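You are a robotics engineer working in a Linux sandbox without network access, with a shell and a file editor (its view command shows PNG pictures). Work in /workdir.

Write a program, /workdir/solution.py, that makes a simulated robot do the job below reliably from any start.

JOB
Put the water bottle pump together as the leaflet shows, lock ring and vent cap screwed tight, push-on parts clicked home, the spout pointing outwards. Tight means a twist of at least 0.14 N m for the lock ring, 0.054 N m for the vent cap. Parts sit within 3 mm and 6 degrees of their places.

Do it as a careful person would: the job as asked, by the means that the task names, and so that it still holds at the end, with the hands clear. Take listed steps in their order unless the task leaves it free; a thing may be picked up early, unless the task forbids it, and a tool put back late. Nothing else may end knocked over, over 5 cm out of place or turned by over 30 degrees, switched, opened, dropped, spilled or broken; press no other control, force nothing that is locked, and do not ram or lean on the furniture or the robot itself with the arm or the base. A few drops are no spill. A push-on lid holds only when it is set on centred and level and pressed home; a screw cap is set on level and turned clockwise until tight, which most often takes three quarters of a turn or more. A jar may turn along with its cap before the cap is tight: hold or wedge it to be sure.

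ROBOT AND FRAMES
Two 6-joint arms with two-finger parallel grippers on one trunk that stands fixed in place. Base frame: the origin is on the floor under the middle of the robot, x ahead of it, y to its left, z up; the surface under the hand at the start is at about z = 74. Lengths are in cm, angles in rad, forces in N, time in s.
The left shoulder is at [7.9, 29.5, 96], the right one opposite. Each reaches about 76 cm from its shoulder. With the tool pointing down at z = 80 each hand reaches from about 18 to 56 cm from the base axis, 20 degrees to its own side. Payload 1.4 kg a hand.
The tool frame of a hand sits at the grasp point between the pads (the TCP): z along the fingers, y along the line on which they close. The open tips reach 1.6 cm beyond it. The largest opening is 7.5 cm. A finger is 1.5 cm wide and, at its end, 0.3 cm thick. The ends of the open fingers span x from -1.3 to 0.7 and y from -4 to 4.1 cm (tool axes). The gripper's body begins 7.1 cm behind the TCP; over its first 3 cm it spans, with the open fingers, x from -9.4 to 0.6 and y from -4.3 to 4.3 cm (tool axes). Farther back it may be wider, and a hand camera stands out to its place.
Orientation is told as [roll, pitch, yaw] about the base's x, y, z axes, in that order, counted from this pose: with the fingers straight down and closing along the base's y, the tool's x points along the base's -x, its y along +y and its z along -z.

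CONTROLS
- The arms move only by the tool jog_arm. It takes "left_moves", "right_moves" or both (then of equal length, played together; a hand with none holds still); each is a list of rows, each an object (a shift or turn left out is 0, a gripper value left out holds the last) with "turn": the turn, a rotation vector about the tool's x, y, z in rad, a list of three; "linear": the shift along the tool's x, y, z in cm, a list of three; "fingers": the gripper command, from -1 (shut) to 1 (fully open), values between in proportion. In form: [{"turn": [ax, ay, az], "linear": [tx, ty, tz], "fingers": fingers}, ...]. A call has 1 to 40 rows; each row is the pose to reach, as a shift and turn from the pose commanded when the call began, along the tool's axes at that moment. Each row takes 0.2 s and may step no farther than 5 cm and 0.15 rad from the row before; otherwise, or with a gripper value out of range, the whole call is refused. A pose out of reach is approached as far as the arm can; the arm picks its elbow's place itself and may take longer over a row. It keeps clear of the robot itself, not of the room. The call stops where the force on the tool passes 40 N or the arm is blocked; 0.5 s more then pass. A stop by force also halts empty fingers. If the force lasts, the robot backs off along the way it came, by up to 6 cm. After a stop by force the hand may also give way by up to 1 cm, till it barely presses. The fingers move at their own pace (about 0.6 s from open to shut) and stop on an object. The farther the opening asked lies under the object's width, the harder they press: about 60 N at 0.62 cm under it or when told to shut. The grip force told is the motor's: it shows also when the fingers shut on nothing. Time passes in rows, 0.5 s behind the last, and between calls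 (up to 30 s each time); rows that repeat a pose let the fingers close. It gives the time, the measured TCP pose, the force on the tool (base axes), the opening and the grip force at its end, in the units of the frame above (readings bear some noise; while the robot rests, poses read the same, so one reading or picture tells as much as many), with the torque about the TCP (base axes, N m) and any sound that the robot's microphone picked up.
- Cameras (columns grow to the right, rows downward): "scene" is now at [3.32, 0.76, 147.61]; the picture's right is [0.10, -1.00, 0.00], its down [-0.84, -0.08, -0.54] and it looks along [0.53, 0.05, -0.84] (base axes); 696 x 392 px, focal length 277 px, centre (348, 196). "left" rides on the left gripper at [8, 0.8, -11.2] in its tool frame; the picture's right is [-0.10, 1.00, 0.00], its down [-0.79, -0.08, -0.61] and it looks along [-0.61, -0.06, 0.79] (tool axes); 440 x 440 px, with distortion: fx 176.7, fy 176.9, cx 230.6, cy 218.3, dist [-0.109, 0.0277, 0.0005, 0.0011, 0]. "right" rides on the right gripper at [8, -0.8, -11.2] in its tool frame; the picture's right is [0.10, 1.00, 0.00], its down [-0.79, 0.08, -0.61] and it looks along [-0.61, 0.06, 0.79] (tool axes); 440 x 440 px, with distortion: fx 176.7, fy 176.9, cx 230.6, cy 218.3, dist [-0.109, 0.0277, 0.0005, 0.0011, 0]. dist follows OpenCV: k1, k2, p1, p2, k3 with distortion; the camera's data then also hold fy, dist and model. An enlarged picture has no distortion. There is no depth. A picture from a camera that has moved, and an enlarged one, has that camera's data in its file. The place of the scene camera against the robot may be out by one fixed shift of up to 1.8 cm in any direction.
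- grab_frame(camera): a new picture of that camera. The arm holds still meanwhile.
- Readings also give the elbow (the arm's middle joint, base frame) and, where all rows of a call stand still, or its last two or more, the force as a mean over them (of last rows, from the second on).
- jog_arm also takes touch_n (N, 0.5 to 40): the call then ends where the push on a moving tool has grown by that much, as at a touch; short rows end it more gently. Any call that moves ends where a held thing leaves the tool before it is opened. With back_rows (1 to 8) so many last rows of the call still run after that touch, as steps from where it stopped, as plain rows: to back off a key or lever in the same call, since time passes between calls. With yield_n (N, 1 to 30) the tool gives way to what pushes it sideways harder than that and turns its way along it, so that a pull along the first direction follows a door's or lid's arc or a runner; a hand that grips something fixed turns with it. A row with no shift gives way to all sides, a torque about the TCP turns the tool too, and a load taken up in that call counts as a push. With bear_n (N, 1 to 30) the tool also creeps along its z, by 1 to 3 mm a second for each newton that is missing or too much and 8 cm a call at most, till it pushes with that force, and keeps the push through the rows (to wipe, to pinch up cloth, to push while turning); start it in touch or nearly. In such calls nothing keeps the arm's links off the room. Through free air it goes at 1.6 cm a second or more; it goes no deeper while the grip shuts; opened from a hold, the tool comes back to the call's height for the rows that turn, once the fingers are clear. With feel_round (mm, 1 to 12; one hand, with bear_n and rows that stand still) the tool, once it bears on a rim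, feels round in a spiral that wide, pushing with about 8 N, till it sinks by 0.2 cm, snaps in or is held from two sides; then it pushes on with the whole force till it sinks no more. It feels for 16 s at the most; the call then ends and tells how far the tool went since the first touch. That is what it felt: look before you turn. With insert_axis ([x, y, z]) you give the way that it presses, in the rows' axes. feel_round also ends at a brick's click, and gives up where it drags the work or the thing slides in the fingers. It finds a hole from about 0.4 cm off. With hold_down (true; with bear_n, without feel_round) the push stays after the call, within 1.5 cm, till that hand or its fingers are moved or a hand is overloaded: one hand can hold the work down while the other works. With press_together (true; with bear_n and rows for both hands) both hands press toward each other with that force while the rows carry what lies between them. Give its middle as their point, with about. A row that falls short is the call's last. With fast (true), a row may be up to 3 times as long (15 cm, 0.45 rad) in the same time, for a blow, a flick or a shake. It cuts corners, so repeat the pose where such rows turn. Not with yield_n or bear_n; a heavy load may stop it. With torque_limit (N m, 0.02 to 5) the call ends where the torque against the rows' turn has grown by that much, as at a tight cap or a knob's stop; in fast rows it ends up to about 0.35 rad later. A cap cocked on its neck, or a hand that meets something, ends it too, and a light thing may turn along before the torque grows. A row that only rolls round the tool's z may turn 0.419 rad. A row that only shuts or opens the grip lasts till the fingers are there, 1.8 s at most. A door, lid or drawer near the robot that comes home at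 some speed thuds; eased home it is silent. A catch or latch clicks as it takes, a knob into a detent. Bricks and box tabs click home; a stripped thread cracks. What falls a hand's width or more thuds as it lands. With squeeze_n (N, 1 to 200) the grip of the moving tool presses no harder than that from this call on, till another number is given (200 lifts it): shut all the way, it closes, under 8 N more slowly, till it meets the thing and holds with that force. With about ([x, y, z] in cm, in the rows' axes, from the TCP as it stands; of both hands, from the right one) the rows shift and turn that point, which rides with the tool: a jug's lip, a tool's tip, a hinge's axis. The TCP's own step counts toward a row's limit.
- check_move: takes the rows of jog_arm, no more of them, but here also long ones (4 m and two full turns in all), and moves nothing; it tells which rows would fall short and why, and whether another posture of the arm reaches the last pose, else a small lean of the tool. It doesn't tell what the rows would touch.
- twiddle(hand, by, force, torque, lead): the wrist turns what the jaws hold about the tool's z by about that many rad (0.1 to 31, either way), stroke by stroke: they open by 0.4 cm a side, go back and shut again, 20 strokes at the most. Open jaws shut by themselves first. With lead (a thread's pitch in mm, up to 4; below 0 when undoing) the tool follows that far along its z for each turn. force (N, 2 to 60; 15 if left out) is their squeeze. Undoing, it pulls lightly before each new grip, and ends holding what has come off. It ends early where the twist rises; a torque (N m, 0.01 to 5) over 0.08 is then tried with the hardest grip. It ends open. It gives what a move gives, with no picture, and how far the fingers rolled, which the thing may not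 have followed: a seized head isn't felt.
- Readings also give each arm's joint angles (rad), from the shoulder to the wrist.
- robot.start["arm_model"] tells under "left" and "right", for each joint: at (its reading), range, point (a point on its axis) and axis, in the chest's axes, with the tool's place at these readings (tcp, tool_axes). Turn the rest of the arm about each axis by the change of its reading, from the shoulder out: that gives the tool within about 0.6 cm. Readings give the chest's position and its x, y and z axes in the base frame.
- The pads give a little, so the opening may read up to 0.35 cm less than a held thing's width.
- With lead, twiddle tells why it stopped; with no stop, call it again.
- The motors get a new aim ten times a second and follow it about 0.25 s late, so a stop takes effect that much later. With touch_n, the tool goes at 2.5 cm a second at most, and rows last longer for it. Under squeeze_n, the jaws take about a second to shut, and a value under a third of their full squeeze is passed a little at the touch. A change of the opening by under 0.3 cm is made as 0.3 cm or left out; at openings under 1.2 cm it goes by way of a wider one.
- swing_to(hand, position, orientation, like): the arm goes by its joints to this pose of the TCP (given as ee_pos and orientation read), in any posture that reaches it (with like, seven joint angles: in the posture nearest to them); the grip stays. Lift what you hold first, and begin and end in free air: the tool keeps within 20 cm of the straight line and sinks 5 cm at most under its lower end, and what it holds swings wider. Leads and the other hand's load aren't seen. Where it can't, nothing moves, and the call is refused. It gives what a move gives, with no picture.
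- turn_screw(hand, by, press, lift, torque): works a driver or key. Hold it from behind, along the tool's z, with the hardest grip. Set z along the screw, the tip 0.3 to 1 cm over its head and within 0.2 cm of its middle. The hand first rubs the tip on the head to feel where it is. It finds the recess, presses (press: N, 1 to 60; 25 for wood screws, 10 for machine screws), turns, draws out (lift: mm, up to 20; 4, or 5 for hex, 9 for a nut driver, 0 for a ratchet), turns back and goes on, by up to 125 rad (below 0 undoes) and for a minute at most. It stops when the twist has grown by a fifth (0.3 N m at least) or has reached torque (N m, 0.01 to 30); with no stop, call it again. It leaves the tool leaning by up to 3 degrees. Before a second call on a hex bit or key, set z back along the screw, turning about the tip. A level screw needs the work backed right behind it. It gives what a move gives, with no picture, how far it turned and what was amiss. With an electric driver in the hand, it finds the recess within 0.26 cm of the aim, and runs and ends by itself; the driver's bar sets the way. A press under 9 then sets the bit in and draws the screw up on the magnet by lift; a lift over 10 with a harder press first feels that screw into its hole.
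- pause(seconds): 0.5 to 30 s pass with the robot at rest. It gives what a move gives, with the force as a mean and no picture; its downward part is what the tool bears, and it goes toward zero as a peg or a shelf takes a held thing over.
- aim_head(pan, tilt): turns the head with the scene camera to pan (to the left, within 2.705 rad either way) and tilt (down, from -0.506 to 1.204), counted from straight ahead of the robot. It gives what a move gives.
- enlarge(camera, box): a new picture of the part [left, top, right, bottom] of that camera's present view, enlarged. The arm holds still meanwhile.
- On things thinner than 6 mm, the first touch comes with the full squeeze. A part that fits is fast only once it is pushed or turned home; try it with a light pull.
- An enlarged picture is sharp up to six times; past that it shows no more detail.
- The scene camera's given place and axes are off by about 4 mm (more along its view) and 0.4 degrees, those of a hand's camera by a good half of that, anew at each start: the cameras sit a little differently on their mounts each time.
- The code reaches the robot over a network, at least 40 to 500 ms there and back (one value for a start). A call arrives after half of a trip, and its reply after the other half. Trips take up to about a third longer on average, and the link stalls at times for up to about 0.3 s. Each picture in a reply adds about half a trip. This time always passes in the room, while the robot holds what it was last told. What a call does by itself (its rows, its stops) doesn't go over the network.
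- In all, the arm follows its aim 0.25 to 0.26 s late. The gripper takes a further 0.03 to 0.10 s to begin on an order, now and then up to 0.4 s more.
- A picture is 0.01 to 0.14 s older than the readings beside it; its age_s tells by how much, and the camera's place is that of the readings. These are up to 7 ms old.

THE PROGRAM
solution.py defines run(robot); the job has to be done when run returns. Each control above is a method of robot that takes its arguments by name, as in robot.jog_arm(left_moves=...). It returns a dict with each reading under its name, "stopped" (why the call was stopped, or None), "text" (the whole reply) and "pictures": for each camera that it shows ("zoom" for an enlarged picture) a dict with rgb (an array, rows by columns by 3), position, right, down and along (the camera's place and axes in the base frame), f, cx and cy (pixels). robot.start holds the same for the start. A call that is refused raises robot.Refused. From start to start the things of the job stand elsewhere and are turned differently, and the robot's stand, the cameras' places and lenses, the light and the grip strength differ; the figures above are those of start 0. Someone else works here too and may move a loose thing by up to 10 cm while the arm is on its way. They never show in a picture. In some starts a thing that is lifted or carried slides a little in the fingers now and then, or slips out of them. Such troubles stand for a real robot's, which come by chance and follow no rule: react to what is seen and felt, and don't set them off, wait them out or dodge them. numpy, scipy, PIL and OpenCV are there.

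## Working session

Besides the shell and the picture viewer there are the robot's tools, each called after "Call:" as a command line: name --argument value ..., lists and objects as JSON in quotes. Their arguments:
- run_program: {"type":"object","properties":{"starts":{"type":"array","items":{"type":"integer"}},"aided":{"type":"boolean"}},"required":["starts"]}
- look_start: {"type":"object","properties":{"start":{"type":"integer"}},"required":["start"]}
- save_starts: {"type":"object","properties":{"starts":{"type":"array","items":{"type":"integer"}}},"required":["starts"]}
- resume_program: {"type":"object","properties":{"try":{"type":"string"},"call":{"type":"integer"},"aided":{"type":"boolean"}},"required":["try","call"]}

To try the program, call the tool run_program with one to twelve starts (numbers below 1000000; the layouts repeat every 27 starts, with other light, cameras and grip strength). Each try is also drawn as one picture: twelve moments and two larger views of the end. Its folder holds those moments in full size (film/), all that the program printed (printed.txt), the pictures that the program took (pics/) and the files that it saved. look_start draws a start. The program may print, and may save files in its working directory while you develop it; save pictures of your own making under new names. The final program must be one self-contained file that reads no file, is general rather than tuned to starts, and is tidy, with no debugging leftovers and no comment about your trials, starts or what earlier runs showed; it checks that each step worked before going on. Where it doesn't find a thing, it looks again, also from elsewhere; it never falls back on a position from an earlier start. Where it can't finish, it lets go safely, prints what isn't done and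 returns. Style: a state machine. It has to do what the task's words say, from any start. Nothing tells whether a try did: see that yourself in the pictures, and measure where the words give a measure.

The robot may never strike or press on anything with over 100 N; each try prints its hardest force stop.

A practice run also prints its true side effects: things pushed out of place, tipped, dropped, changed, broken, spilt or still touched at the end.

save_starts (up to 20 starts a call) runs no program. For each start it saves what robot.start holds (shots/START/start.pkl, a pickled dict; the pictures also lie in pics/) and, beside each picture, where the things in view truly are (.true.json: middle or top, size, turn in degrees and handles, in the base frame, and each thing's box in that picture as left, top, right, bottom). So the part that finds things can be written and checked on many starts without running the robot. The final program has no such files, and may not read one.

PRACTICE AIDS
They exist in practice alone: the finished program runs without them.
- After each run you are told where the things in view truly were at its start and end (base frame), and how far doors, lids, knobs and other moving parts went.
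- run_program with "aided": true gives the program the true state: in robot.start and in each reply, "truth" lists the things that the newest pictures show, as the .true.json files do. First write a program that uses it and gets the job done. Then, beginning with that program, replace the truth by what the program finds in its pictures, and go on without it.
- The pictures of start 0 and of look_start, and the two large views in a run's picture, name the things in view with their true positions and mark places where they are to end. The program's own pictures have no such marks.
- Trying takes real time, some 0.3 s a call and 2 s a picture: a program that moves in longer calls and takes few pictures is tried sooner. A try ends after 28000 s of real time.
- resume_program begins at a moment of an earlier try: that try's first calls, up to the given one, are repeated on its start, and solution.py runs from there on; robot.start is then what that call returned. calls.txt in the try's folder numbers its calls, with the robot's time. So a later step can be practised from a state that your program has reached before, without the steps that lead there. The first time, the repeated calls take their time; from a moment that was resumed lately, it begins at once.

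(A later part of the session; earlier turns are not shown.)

```bash
cd /workdir && ls && wc -l src/* && cat mk.sh && cat exp/dev.py
```

```text
__pycache__
base0.py
cal_body.py
cal_fing.py
cal_parts.py
calib.py
cl.sh
exp
exp_common.py
kin0.py
kinerr.py
last.sh
lib.py
mk.sh
models0.py
mont.py
off.py
ovs.sh
pics
plansim.py
plot.py
ps.sh
pt.sh
rec.py
runs
shots
solution.py
src
start0
sub.py
tmp
   104 src/a_geometry.py
   161 src/b_shapes.py
   145 src/c_parts.py
   141 src/d_fit.py
    65 src/e_chain.py
   145 src/f_belief.py
   330 src/g_arm.py
   365 src/h_sight.py
   151 src/i_plan.py
   218 src/j_hands.py
   311 src/k_bench.py
   278 src/l_fit.py
   180 src/m_job.py
  2594 total
#!/bin/bash
# usage: mk.sh experiment.py  -> solution.py = src + experiment
cat src/*.py "$@" > solution.py; python -m py_compile solution.py


import pickle,time,traceback,os,builtins
np.set_printoptions(precision=2,suppress=True,linewidth=200)
LIMIT=1800
KEEP=False
REAL=3300
TROUBLES=4
class Dev:
    def __init__(s): s.f=open('log.txt','w'); s.n=0; s.k=0; s.t=0; s.truth={}; s.rec=[]; s.t0=time.time(); s.made=0; s.job=None
D=None
def log(*a): D.f.write('[%d %.0f] '%(D.n,D.t)+' '.join(str(x) for x in a)+'\n'); D.f.flush()
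class TooLong(BaseException): pass
_call=Link.call
def call(self,name,**k):
    D.made+=1
    if D.made>LIMIT or time.time()-D.t0>REAL: raise TooLong()
    r=_call(self,name,**k); D.n+=1; D.t=r.get('time_s',D.t)
    for t in r.get('truth') or []: D.truth[t['name']]=t
    if 'left_ee_pos' in r:
        D.rec.append((D.n,name,{a:b for a,b in k.items() if not a.endswith('moves')},{a:b for a,b in r.items() if a not in('pictures','truth')},[(a.aim.copy(),a.q.copy(),a.pose) for a in self.arms]))
        extra=[l for l in r['text'].split('\n') if l.strip() and not l.startswith(('time_s','left_','right_','left joints','right joints','chest','head pan','truth','stops so far'))]
        if r['stopped'] or extra: log('   REPLY',name,r['stopped'],' | '.join(extra)[:300])
    return r
Link.call=call
_standing=standing
def standing(*a):
    if time.time()-D.t0>REAL: raise TooLong()
    return _standing(*a)
def overlay(view,things,screens,label,size=260):
    im=(255*(view.rgb[:,:,::-1]/255.)**.75).astype(np.uint8); L=Outline(view,things,screens)
    u=np.vstack([view.project(things[0][1][:3,3])[None],L.pixels]); c=(u.min(0)+u.max(0))/2; w=max((u.max(0)-u.min(0)).max()/2*1.15+10,50)
    s=size/(2*w)*(1 if view.camera.side=='scene' else -1); M=np.array([[s,0,size/2-s*c[0]],[0,s,size/2-s*c[1]]])
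    im=cv2.warpAffine(im,M,(size,size),flags=cv2.INTER_CUBIC if abs(s)>1 else cv2.INTER_AREA)
    for p in L.pixels@M[:,:2].T+M[:,2]: cv2.circle(im,tuple((p*16).round().astype(int).tolist()),6,(0,255,0),-1,cv2.LINE_AA,4)
    cv2.putText(im,label,(3,12),0,.42,(0,255,255),1,cv2.LINE_AA); os.makedirs('ov',exist_ok=True); cv2.imwrite('ov/%03d.jpg'%D.k,im)
_fit=Sight.fit
def fit_(self,view,part,reach=0.):
    f=_fit(self,view,part,reach); D.k+=1; d=gap(f.T,part.pose); D.fit=f
    log('  fit#%d'%D.k,view.camera.side[0],part.kind.name,'%.2f'%f.score,f.count,d[:3],np.degrees(d[3:]).round(1))
    overlay(view,[(s,f.T@a) for s,a in part.shapes()],self.screens(view.camera,part),'%d %s %s %.2f'%(D.k,view.camera.side[0],part.kind.name,f.score))
    if KEEP or f.score<.55:
        v={k:x for k,x in view.__dict__.items() if k not in('camera','planes','directed')}
        pickle.dump((v,view.camera.side,part.kind.name,part.pose,f.T,[(k.name,a) for k,a in part.members()],[(a.pose,a.width) for a in self.link.arms]),open('ov/%03d.pkl'%D.k,'wb'))
    return f
Sight.fit=fit_
def show(x): return x.kind.name if isinstance(x,Part) else x.side if isinstance(x,(Arm,Head)) else '%s %.2f'%(x.arm.side,x.slant) if isinstance(x,Grasp) else x.name if isinstance(x,Kind) else '%.2f'%x if isinstance(x,float) else str(x) if isinstance(x,(bool,np.bool_)) else ' '.join(map(show,x)) if isinstance(x,(list,tuple)) and len(x)<4 else ''
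def traced(cls,*names,after=False):
    for name in names:
        def wrap_(fn,name):
            def g(self,*a,**k):
                if not after: log(' '+name,*map(show,a))
                r=fn(self,*a,**k)
                if after: log(' '+name,*map(show,a),'->',show(r))
                return r
            g.__name__=name
            return g
        setattr(cls,name,wrap_(getattr(cls,name),name))
traced(Job,'take','put_down','move','hold','let_go','land','hook','hand_over','push','leave','press','seek','put_away','point_outwards','centre','engage')
_lower=Job.lower
def lower_(self,arm,place,h):
    _lower(self,arm,place,h); log(' lowered to %.2f: beside %.2f above %.2f tilt %.3f'%(h,*self.off_seat(arm.load)),'F',arm.wrench[:3].round())
Job.lower=lower_
_push=Job.push
def push_(self,arm,*a):
    _push(self,arm,*a)
    if arm.load: log(' pushed: beside %.2f above %.2f tilt %.3f'%self.off_seat(arm.load))
Job.push=push_
_rub=Arm.rub
def rub_(self,*a):
    _rub(self,*a); log(' rubbed: beside %.2f above %.2f tilt %.3f'%Job.off_seat(D.job,self.load))
Arm.rub=rub_
traced(Job,'station','inspect','calibrate',after=True)
traced(Sight,'search','calibrate_lens',after=True)
_stroke=Job.stroke
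def stroke_(self,*a,**k):
    r=_stroke(self,*a,**k); log(' stroke %.2f@%.1f'%(r,self.turned)); return r
Job.stroke=stroke_
_tinted=Sight.tinted
def tinted_(self,*a):
    r=_tinted(self,*a)
    if not r: log('  NOT TINTED')
    return r
Sight.tinted=tinted_
def miss_of(arm,T,point):
    return np.r_[apply(arm.pose@inv(T),point)-point,np.degrees(gap(arm.pose,T)[3:])]
_hover=Arm.hover
def hover_(self,T,point,*a,**k):
    n=D.n; r=_hover(self,T,point,*a,**k); q,m=self.nearest(T,point,np.arange(6)==1,np.ones(6))
    log('  hover',self.side[0],D.n-n,'calls; miss',m[:3],np.degrees(m[3:]).round(1),'up %.0f'%(1000*(q[1]-self.q[1])),'lag',((self.aim-self.q)*1000).round().astype(int)); return r
Arm.hover=hover_
_desc=Arm.descend
def desc_(self,T,point,*a,**k):
    r=_desc(self,T,point,*a,**k); log('  descend',miss_of(self,T,point),'F',self.wrench.round()); return r
Arm.descend=desc_
def checkpoint(job,name):
    r,tr=job.link.robot,job.troubles; job.link.robot=job.troubles=None
    class P(pickle.Pickler):
        def persistent_id(s,o): return o.name if isinstance(o,Kind) else ('cls',o.__name__) if isinstance(o,type) and globals().get(o.__name__) is o else None
    os.makedirs('cp',exist_ok=True); tb=job.sight.table
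    if tb is not None: cells=tb.cells; tb.cells=cells.astype(np.float32); tb.wall_distance=tb.wall_distance.astype(np.float32)
    with open('cp/%s.pkl'%name,'wb') as f: P(f).dump((job,D.n))
    if tb is not None: tb.cells=cells
    job.link.robot,job.troubles=r,tr
def restore(robot,path):
    kinds={k.name:k for k in (BODY,DISH,*STEPS)}
    class U(pickle.Unpickler):
        def persistent_load(s,i): return kinds[i] if isinstance(i,str) else globals()[i[1]]
    job,D.n=U(open(path,'rb')).load(); job.link.robot=robot; job.troubles=(Setback,getattr(robot,'Refused',Setback),ValueError); return job
def state_(name):
    fn=getattr(Job,name)
    def g(self):
        D.job=self
        if name in('survey','fetch','fit','check','tighten','mend','recover'): checkpoint(self,'%d_%s'%(D.n,name))
        log('STATE',name,self.todo[0].name if self.todo else '','real %.0f'%(time.time()-D.t0))
        try: r=fn(self)
        except Exception as e:
            log('TROUBLE',repr(e),' < '.join(f.name for f in traceback.extract_tb(e.__traceback__)[::-1] if f.name!='g')[:150])
            if not isinstance(e,Setback): log(traceback.format_exc())
            D.troubles=getattr(D,'troubles',[])+[self.todo[0].name if self.todo else '']
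            if D.troubles.count(D.troubles[-1])>TROUBLES: raise TooLong()
            raise
        if name in('check','tighten') and self.part.known: log(' off seat %.2f %.2f %.3f'%self.off_seat(self.part),'clicked',self.link.clicked)
        if name=='wake': log(' parts',[(p.kind.name.split()[-1],p.middle[:2].round().astype(int).tolist() if p.known else None) for p in self.parts.values()])
        return r
    g.__name__=name; setattr(Job,name,g)
for _n in 'wake survey fetch fit check tighten mend advance recover finish give_up'.split(): state_(_n)
def dev_run(robot,fn):
    global D
    D=Dev()
    for t in robot.start.get('truth') or []: D.truth[t['name']]=t
    try: fn(robot)
    except BaseException: log(traceback.format_exc()); print('EXC',traceback.format_exc()[-300:])
    pickle.dump(D.rec,open('rec.pkl','wb')); log('real %.0f s'%(time.time()-D.t0))
_run=run
def main(robot): _run(robot)
def run(robot): dev_run(robot,main)
```

```bash
cd /workdir && cat src/k_bench.py
```

```text
# ---------------------------------------------------------------- arranging things
# The pump is light. For screwing, and for work on one of its arms, the other hand holds it by an arm.

RING_LEAN = -0.4        # the hand that turns the lock ring leans away from the holding one


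class Bench(Hands):
    """Decides where things are put, and gets a part into the hand that fits it."""

    def free_spots(self, part):
        """Places on the table, each with its distance from the nearest other thing, edge or wall."""
        table = self.sight.table
        spots = np.array([(x, y, TABLE) for x in np.arange(22, 62, 2.0) for y in np.arange(-40, 41, 2.0)])
        columns = self.room(self.arms[0], [part]).columns
        clear = (cdist(spots[:, :2], columns[:, :2]) - columns[:, 2]).min(1, initial=20.0)
        return spots, np.min([clear, table.inside(spots) - 1, table.from_walls(spots) - 3, 44 - abs(spots[:, 1])], axis=0)

    def staging(self, part, taker):
        """Free places (cost, spot) from which that arm can take the part easily."""
        spots, clear = self.free_spots(part)
        clear -= part.kind.radius
        reach = np.linalg.norm((spots - taker.chain.points[0])[:, :2], axis=1)
        pump = 20.0 if part is self.body or not self.body.known else np.linalg.norm(spots - self.body.middle, axis=1)
        cost = np.maximum(abs(reach - 37) - 5, 0) / 4 + np.maximum(5 - clear, 0) + np.maximum(19 - pump, 0) / 3
        usable = np.flatnonzero((clear > 1.5) & (reach > 25) & (reach < 49) & (pump > 9))
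        return [(cost[i], spots[i]) for i in usable]

    def midway(self, part):
        """Other free places (cost, spot, no turn), the best being those that both arms get at."""
        spots, clear = self.free_spots(part)
        clear -= part.kind.radius
        reach = np.max([np.linalg.norm((spots - arm.chain.points[0])[:, :2], axis=1) for arm in self.arms], axis=0)
        cost = np.maximum(reach - 48, 0) / 4 + np.maximum(6 - clear, 0)
        usable = np.flatnonzero((clear > 1.5) & (np.linalg.norm((spots - part.middle)[:, :2], axis=1) > 6))
        return [(cost[i], spots[i], None) for i in usable]

    def placing(self, grasp, part, places, useful=None, T=None):
        """The cost and pose of the best place (cost, spot, turn or None) at which the grasp can set the part down.

        The turn counts from T, by default the way in which the part rested."""
        arm, T = grasp.arm, set_down(part.kind, grasp.rest) if T is None else T
        room, best, tried = self.room(arm, [part, self.dish if part.kind is BALL else part], True), (np.inf, None), 0
        for cost, spot, given in sorted(places, key=lambda place: place[0]):
            if cost >= best[0] or tried > (12 if best[1] is not None else 150):
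                break
            if norm(spot - arm.chain.points[0]) > 72:
                continue
            ahead = azimuth(spot - arm.chain.points[0]) - tool_yaw(T @ grasp.tool)
            for turn in [ahead + t for t in (0, 0.6, -0.6, 1.2, -1.2)] if given is None else [given]:
                R = rot(turn * EZ)
                place = pose(spot + R @ (T[:3, 3] - (*apply(T, part.kind.middle)[:2], TABLE)), R @ T[:3, :3])
                if arm.joints_for(grasp.above(place @ grasp.tool), 0.08) is not None:
                    tried += 1
                    clear = standing(room, grasp, place @ grasp.tool)
                    if clear is not None and cost + 2.5 - clear < best[0] and (useful is None or useful(place)):
                        best = (cost + 2.5 - clear, place)
        return None if best[1] is None else best

    def move(self, part, places, useful=None):
        """Carries a part to one of these places. Tells if there was a way."""
        grasp, place = self.choose_grasp(part, lambda grasp: self.placing(grasp, part, places, useful))
        if grasp is not None:
            self.pick(part, grasp)
            self.put_down(grasp.arm, place)
        return grasp is not None

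    def put_away(self, arm):
        """Sets down what the hand holds, where it came from if that is still free."""
        part, grasp = arm.load, arm.grasp
        origin = apply(grasp.rest, part.kind.middle)
        origin[2] = TABLE + (min(grasp.rest[2, 3] - TABLE, DISH_FLOOR) if part.kind is BALL else 0)
        found = self.placing(grasp, part, [(-3, origin, 0.0)] + [(*place, None) for place in self.staging(part, arm)])
        if found is None:
            raise Setback(f"nowhere to put the {part.kind.name}")
        self.put_down(arm, found[1])

    # ------------------------------------------------------------ where the pump has to stand

    def room_then(self, arm, kind):
        """The arm's room by the time that this kind of part is fitted."""
        return self.room(arm, [self.parts[k] for k in (BODY, *STEPS[:STEPS.index(kind) + 1])], alone=True)

    def holding(self, helper, kind, at):
        """The grasp by which the helper holds the pump, standing at that pose, for work on this kind of part."""
        T = tip_at(4.6 * kind.brace * EX, tool_axes(np.pi * (kind.brace > 0), 0.76))
        return Grasp(helper, at, at @ T, 1.76 if kind.brace > 0 else CAP.width, TABLE + 6.5)

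    def work_room(self, worker, kind, at, screwing=False):
        """The worker's room with the pump at that pose; None if it has to be held and can't be."""
        room = self.room_then(worker, kind)
        if kind.brace and (screwing or kind is not RING):
            grasp = self.holding(self.partner(worker), kind, at)
            q = grasp.arm.joints_for(at @ grasp.tool)
            if q is None:
                return None
            room.other = grasp.arm.beads(q, grasp.opening)
        return room

    def approaches(self, room, kind, tool, at, spare=0.0):
        """The cost and the part's seated pose for each way in which the arm, holding it so, can fit it."""
        for turn in np.arange(24) * np.pi / 12 if kind.round else [0]:
            place = kind.seat @ pose(R=rot(turn * EZ))
            if kind.allows(tool_yaw(place @ tool)):
                down, up = (room.arm.joints_for(lifted(at @ place, h) @ tool, 0.1 + spare) for h in (0, kind.entry + 4.5))
                bend = 0 if down is None or up is None else room.arm.chain.bend(down)
                if bend > 0.6 + 2 * spare:
                    clear = min(2.5, *(room.clearance(q, kind.width + 1.5) for q in (down, up)))
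                    if clear > 0.5 + 5 * spare:
                        awkward = 0.5 * abs(down[5]) + 3 * abs(down[4] - np.pi / 2) + 6 * max(0.9 - bend, 0)
                        yield 2.5 - clear + awkward, place

    def turning(self, worker, kind, at):
        """The worker's grasp in the middle of a stroke on the ring or cap, its lean and the strokes' yaws."""
        room, lean = self.work_room(worker, kind, at, screwing=True), RING_LEAN if kind is RING else kind.lean
        centre, yaw = apply(at @ kind.seat, (kind.hold - TIP) * EZ), azimuth(-at[:3, 0])
        yaws = [] if room is None else sweep(room, centre, lean, yaw, 0.55, min(kind.width + 1.8, OPENING))
        T = tip_at(centre + kind.thread * EZ, tool_axes(np.mean(yaws) if len(yaws) else yaw, lean))
        return Grasp(worker, at, T, kind.width, TABLE + PUMP_TOP), lean, yaws

    def can_work(self, worker, kind, at, spare=0.0):
        """Whether that arm can do this step with the pump standing at that pose."""
        if kind.brace:
            grasp, around = self.holding(self.partner(worker), kind, at), self.room_then(self.partner(worker), kind)
            around.columns[:, 2] += 8 * spare
            if standing(around, grasp, at @ grasp.tool, spare) is None:
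                return False
        if kind.thread:
            grasp, _, yaws = self.turning(worker, kind, at)
            if len(yaws) < 6 + 25 * spare or worker.joints_for(grasp.above(at @ grasp.tool), 0.05 + spare) is None:
                return False
        return any(self.approaches(self.work_room(worker, kind, at), kind, from_above(kind), at, spare))

    def stations(self, kinds, spare):
        """Places (cost, spot, turn) for the pump at which one arm can do all these steps."""
        spots, clear = self.free_spots(self.body)
        options, found, now = [], [], azimuth(self.body.pose[:3, 0])
        brace = sum(kind.brace for kind in kinds)
        for worker in self.arms:
            own, other = ((spots - arm.chain.points[0])[:, :2] for arm in (worker, self.partner(worker)))
            near, far = np.linalg.norm(own, axis=1), np.linalg.norm(other, axis=1)
            cost = np.maximum(11 - clear, 0) / 2 + np.maximum(abs(near - 38) - 4, 0) / 3
            cost += np.maximum(abs(far - 50) - 6, 0) / 3 if brace else np.maximum(far - 44, 0) / 10
            for i in np.flatnonzero((clear > 4.5) & (near > 25) & (near < 50) & (far < 68 if brace else True)):
                yaw = azimuth(other[i]) + np.pi * (brace > 0)
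                options += [(cost[i] + abs(t), worker, spots[i], yaw + t)
                            for t in (np.arange(-1.2, 1.3, 0.3) if brace else [now - yaw])]
        columns = self.room(self.arms[0], [self.body]).columns
        for cost, worker, spot, yaw in sorted(options, key=lambda option: option[0])[:2500]:
            at = pose(spot, rot(yaw * EZ))
            ends = apply(at, [OUTLET * EX, VENT * EX]) if brace else [spot]
            if (cdist(np.array(ends)[:, :2], columns[:, :2]) - columns[:, 2]).min(initial=9) > (2.5 if brace else 7.5):
                if all(self.can_work(worker, kind, at, spare) for kind in kinds[::-1]):
                    found.append((cost, apply(at, BODY.middle * (1, 1, 0)), yaw - now if brace else None))
            if len(found) >= 30:
                break
        return found

    def station(self, kind):
        """The arms that can do this step. If there is none, it moves the pump instead, for the steps to come too."""
        ahead = STEPS[STEPS.index(kind):STEPS.index(CAP) + 1] or STEPS[STEPS.index(kind):]
        needed = 2 if kind is BELLOWS else 1        # the pump isn't carried while the bellows is loose
        workers = [arm for arm in self.arms
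                   if all(self.can_work(arm, ahead[i], self.body.pose, 0.03 * i) for i in range(needed))]
        if workers:
            return workers
        halfway = []
        for count, spare in [(n, 0.1) for n in range(len(ahead), needed - 1, -1)] + [(needed, 0.04)]:
            places = self.stations(ahead[:count], spare)
            if places and self.move(self.body, places):
                return []
            halfway += [(cost, spot, wrap(turn) * share) for cost, spot, turn in places[:8] if turn is not None
                        for share in (0.5, 0.5 - np.pi / max(abs(wrap(turn)), 1))]
        if not self.move(self.body, halfway) and not self.move(self.body, self.midway(self.body)):
            raise Setback("no place for the pump")
        return []

    # ------------------------------------------------------------ bringing a part

    def meeting(self, giver, part, tool, spare=0.0):
        """The cost, the part's nearly upright pose in the air and the taker's grasp for handing the part over."""
        kind, taker, best = part.kind, self.partner(giver), (np.inf, None, None)
        if tool[0 if kind is SPOUT else 2, 0] > -0.6 - 4 * spare:       # the giver's hand has to be right side up
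            return None
        if kind is PIPE and tool[2, 2] < -0.25 + spare:                 # or it hides the pipe from the taker
            return None
        hand = from_above(kind) if kind is SPOUT else from_above(kind, azimuth(tool[:3, 2]))
        grasp = Grasp(taker, pose(TABLE * EZ), pose(TABLE * EZ) @ hand, kind.width, TABLE + kind.height)
        rooms = [self.room(arm, [part], alone=True) for arm in (giver, taker)]
        for tilt, z, lead in itertools.product((0.22, 0.35, 0.5), (84, 88, 91, 81), (0, 0.35, -0.35, 0.7, -0.7)):
            for x, y in itertools.product((36, 42, 31, 47, 26), (6, 13, 0, 19, -6, -12)):
                spot = np.array([x, taker.sign * y, z])
                yaw = azimuth(spot - giver.chain.points[0]) + lead
                T = pose(spot, rot(tilt * heading(yaw + np.pi / 2)) @ rot((yaw - azimuth(tool[:3, 2])) * EZ))
                q, back = (giver.joints_for(T @ tool @ pose(-d * EZ), 0.12 + spare) for d in (0, 5))
                down, up = (taker.joints_for(S, 0.12 + spare) for S in (T @ hand, grasp.above(T @ hand)))
                if all(j is not None for j in (q, back, down, up)) and taker.chain.bend(up) > 0.55:
                    clear = min(rooms[0].clearance(j, 4.0, apply(inv(tool), kind.skin)) for j in (q, back))
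                    rooms[1].other = giver.beads(q, 1.0 if kind is SPOUT else 1.9)
                    if clear > 1.8 + 10 * spare and (standing(rooms[1], grasp, T @ hand, 0.03 + spare) or 0) > 14 * spare:
                        cost = 3 * tilt + abs(z - 84) / 8 + abs(lead) / 2 + abs(down[5]) / 2
                        best = min(best, (cost, T, grasp), key=lambda b: b[0])
            if best[1] is not None:
                return best[0], best[1:]
        return None

    def hand_over(self, giver):
        """Turns what the hand holds upright, and lets the other hand take it from above."""
        part = giver.load
        self.sight.look(giver, part)
        plan = self.meeting(giver, part, inv(part.local))
        if plan is None:
            raise Setback(f"the {part.kind.name} can't be handed over as it is held")
        T, grasp = plan[1]
        self.travel(giver, giver.joints_for(T @ inv(part.local)))
        if not self.sight.look(giver, part) | self.sight.look(self.sight.head, part):
            raise Setback(f"the {part.kind.name} can't be seen in the hand")
        self.take(part, grasp)
        self.release(giver, 1.6)
        giver.slide_to(giver.pose @ pose(-5 * EZ))
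        self.check_load(grasp.arm)
        self.park(giver)

    def tipping(self, grasp, part):
        """The cost and pose for setting a part down, with the hand leant the other way, so that it tips upwards."""
        T = grasp.rest @ grasp.tool
        for lean in (-0.78, -0.65, -0.5) if grasp.slant > 0.7 and abs(T[2, 1]) < 0.1 else ():
            hand = pose(R=tool_axes(tool_yaw(T), lean))
            tipped = hand @ inv(grasp.tool)
            if tipped[2, 2] > grasp.rest[2, 2] + 0.6:
                lowest = min(apply(tipped, part.kind.skin)[:, 2].min(), -tip_at(0 * EZ, hand[:3, :3])[2, 3] - 0.1)
                places = [(*place, None) for place in self.staging(part, grasp.arm)]
                found = self.placing(grasp, part, places, T=lifted(tipped, TABLE - lowest))
                if found is not None:
                    return found
        return None

    def bring(self, part, workers):
        """Gets the part into the hand of one of these arms, which it returns, or else goes a step towards that."""
        kind, at = part.kind, self.body.pose
        rooms = {arm: self.work_room(arm, kind, at) for arm in (self.arms if kind is BALL else workers)}

        @per_grasp
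        def fitting(grasp):
            if grasp.arm in rooms and grasp.slant < (1.0 if kind is BALL else 0.25):
                return min(self.approaches(rooms[grasp.arm], kind, grasp.tool, at), key=lambda a: a[0], default=None)
            return None

        @per_grasp
        def passing(grasp):
            plan = self.meeting(grasp.arm, part, grasp.tool, spare=0.05)
            return plan and (plan[0] + 3 * (self.partner(grasp.arm) not in workers), plan[1])

        long = kind in (PIPE, SPOUT)
        cost = fitting if part.upright else passing if long else per_grasp(lambda grasp: self.tipping(grasp, part))
        grasp, plan = self.choose_grasp(part, cost)
        if grasp is None:
            targets = self.targets(part, part.pose, workers if part.upright else self.arms, cost)
            if not self.move(part, *targets) and not self.move(part, self.midway(part)):
                raise Setback(f"no way to bring the {kind.name}")
            return None
        self.pick(part, grasp)
        arm = grasp.arm
        if cost is fitting:
            return arm
        if cost is passing:
            self.hand_over(arm)
            arm = self.partner(arm)
            if arm in workers:
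                return arm
            found = self.placing(arm.grasp, part, *self.targets(part, arm.grasp.rest, workers, fitting))
            plan = (found or self.placing(arm.grasp, part, self.midway(part)) or (None, None))[1]
        if plan is None:
            raise Setback(f"nowhere to put the {kind.name}")
        self.put_down(arm, plan)
        return None

    def targets(self, part, rest, takers, cost):
        """Places for a part that rests so, and a test of whether one of these arms finds a useful grasp there."""
        kind, places, tested = part.kind, [], {}
        rooms = [self.room(arm, [part], alone=True) for arm in takers]
        standing_up = abs(rest[2, 2]) > 0.9
        plain = kind.round and standing_up

        def useful(T):
            key = (*T[:2, 3].round(), *(() if plain else T[:2, :3].round(1).flat))
            if key not in tested:
                tested[key] = any((standing(room, grasp, T @ grasp.tool, 0.05) or 0) > 1.2 and cost(grasp) is not None
                                  for room in rooms for grasp in grasps(room.arm, part, T))
            return tested[key]

        axis = azimuth(rest[:3, 0 if kind is SPOUT else 2]) + np.pi * (kind is SPOUT and standing_up or kind not in (PIPE, SPOUT))
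        for arm in takers:
            for effort, spot in self.staging(part, arm):
                ahead = azimuth(spot - arm.chain.points[0])
                places += [(effort, spot, None)] if plain else [
                    (effort + abs(t) / 2, spot, ahead + t - axis) for t in (0, 0.7, -0.7, 1.3, -1.3)]
        return places, useful


def per_grasp(cost):
    """Remembers a cost that depends only on the arm and on how it holds the part."""
    known = {}

    def remembered(grasp):
        key = (grasp.arm, *grasp.tool[:3].round(1).flat)
        if key not in known:
            known[key] = cost(grasp)
        return known[key]
    return remembered
```

```bash
cd /workdir && cat src/m_job.py
```

```text
# ---------------------------------------------------------------- the job

PATIENCE = 45       # states gone through for one part before giving up


class Job(Fitter):
    """The state machine: each state does one thing and returns the next state.

    wake -> survey -> fetch -> fit -> check [-> tighten] -> advance -> survey ... -> finish
    A check that fails leads to mend, a setback anywhere to recover, and too many of them to give_up."""

    def __init__(self, robot):
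        super().__init__(robot)
        self.troubles = (Setback, robot.Refused, ValueError)
        self.todo, self.uncalibrated = list(STEPS), list(self.arms)
        self.worker, self.visits = None, 0

    @property
    def part(self):
        return self.parts[self.todo[0]]

    def work(self, state):
        while state is not None:
            self.visits += 1
            try:
                state = state() if self.visits <= PATIENCE else self.give_up()
            except self.troubles as trouble:
                print(f"{state.__name__}: {trouble}")
                self.whim = min(self.whim + 0.7, 3.0)
                state = self.recover

    def wake(self):
        """Clears the view, finds the parts and learns the arms' errors."""
        for arm in self.arms:
            arm.follow([arm.home], OPENING)
        self.sight.find()
        self.uncalibrated = [arm for arm in self.uncalibrated if not self.calibrate(arm)]
        return self.survey

    def survey(self):
        """Checks where things are, and searches for the pump and the next part if they have gone."""
        for arm in self.arms:
            self.park(arm)
        self.sight.find()
        for part in (self.body, self.dish if self.part.parent is self.dish else self.part):
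            if not part.known and not self.seek(part):
                raise Setback(f"the {part.kind.name} is nowhere to be seen")
        if self.uncalibrated and self.whim > 0:
            self.calibrate(self.uncalibrated.pop())
            return self.survey
        return self.fetch

    def fetch(self):
        """Gets the pump to a place where the step can be done, and the part into the hand that does it."""
        workers = self.station(self.part.kind)
        if workers and self.part.parent is self.body:
            self.worker = workers[0]
            return self.check
        self.worker = workers and self.bring(self.part, workers)
        return self.fit if self.worker else self.survey

    def fit(self):
        self.set_on(self.worker)
        return self.check

    def check(self):
        """Looks whether the part sits in its place."""
        part, kind = self.part, self.part.kind
        seen = self.inspect(self.worker, part)
        beside, above, tilt = self.off_seat(part)
        if kind in PUSH_ON and self.link.clicked:
            if kind is SPOUT and seen and tilt > 0.07:
                self.point_outwards(self.worker, part)
                return self.check
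            return self.advance
        if kind.thread and self.turned > 1:
            return self.tighten
        if not seen and kind is SEAL and not self.mendings:
            return self.mend
        if not seen:
            part.forget()
            raise Lost(part)
        if beside > 0.28 or tilt > 0.09 or not -0.4 < above < kind.thread + 0.28:
            return self.mend
        if kind.thread:
            return self.tighten
        return self.mend if kind in PUSH_ON and self.mendings < 2 else self.advance

    def tighten(self):
        """Screws the part until it resists; without that sign, it has to look seated after plenty of turns."""
        part = self.part
        resisted = self.screw(self.worker, part)
        self.withdraw(self.worker)
        self.body.loosen(variance(0.4, 0.4, 0, 0, 0, 0.06))
        part.loosen(variance(0, 0, 0.3, 0, 0, 0))
        seen = self.look_at_both(self.worker, part)
        above = self.off_seat(part)[1] if seen else 0.0
        if above < 0.65 * part.kind.thread + 0.05 and (resisted or (seen and self.turned > 2 * THREAD_TURN)):
            return self.advance
        self.mendings += 1
        return self.tighten if self.mendings < 6 else self.give_up

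    def mend(self):
        """Presses a part that stands proud, and takes one that is out of place up again."""
        part, kind = self.part, self.part.kind
        beside, above, tilt = self.off_seat(part)
        self.mendings += 1
        if self.mendings % 4 == 0:
            part.forget()
            raise Lost(part)
        if kind is SEAL and above > 0.9:
            self.centre(self.worker, part)
            return self.check
        if kind is SEAL or (kind in (*PUSH_ON, BELLOWS) and beside < 0.3 and tilt < 0.09 and self.mendings % 4 < 3):
            self.press(self.worker, part)
            return self.check
        self.withdraw(self.worker)
        self.let_go()
        self.worker = self.bring(part, [self.worker])
        return self.fit if self.worker else self.survey

    def advance(self):
        """Counts the part as fitted, and clears the hands."""
        part = self.part
        if part.kind not in (BELLOWS, SPOUT):
            part.attach(part.kind.seat, self.body, variance([0.03] * 3, [0.01] * 3))
        self.body.fitted.append(part)
        self.todo.pop(0)
        self.link.clicked, self.link.berth = False, 0.0
        self.turned, self.visits, self.mendings, self.whim = 0.0, 0, 0, 0.0
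        self.withdraw(self.worker)
        self.park(self.worker)
        self.let_go()
        return self.survey if self.todo else self.finish

    def recover(self):
        """Gets both hands clear and empty."""
        if self.sight.table is None:
            return self.wake
        for arm in self.arms:
            part = arm.load
            if part is not None and part.upright and self.body.known and part is not self.body:
                beside, above, _ = self.off_seat(part)
                if beside < 0.5 and above < part.kind.entry - 0.3:
                    self.leave(arm)
        for arm in sorted(self.arms, key=lambda arm: (arm is self.holder, -arm.pose[2, 3])):
            with contextlib.suppress(Setback):      # the other arm may have to make way first
                if arm is self.holder:
                    self.let_go()
                self.withdraw(arm)
                self.park(arm)
        for arm in self.arms:
            self.withdraw(arm)
        for arm in sorted(self.arms, key=lambda arm: arm.load is not None):
            if arm.load is not None:
                self.sight.find()
                self.put_away(arm)
            self.park(arm)
        if self.todo and self.whim > 1 and self.part.parent is None:        # it may have been mistaken
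            self.part.forget()
        return self.survey if self.todo else self.finish

    def finish(self):
        for arm in self.arms:
            self.park(arm)
        print("The pump is put together.")

    def give_up(self):
        try:
            self.recover()
        except self.troubles as trouble:
            print(f"give_up: {trouble}")
        print("Not done: " + (", ".join(kind.name for kind in self.todo) or "clearing the hands"))


def run(robot):
    job = Job(robot)
    job.work(job.wake)
```

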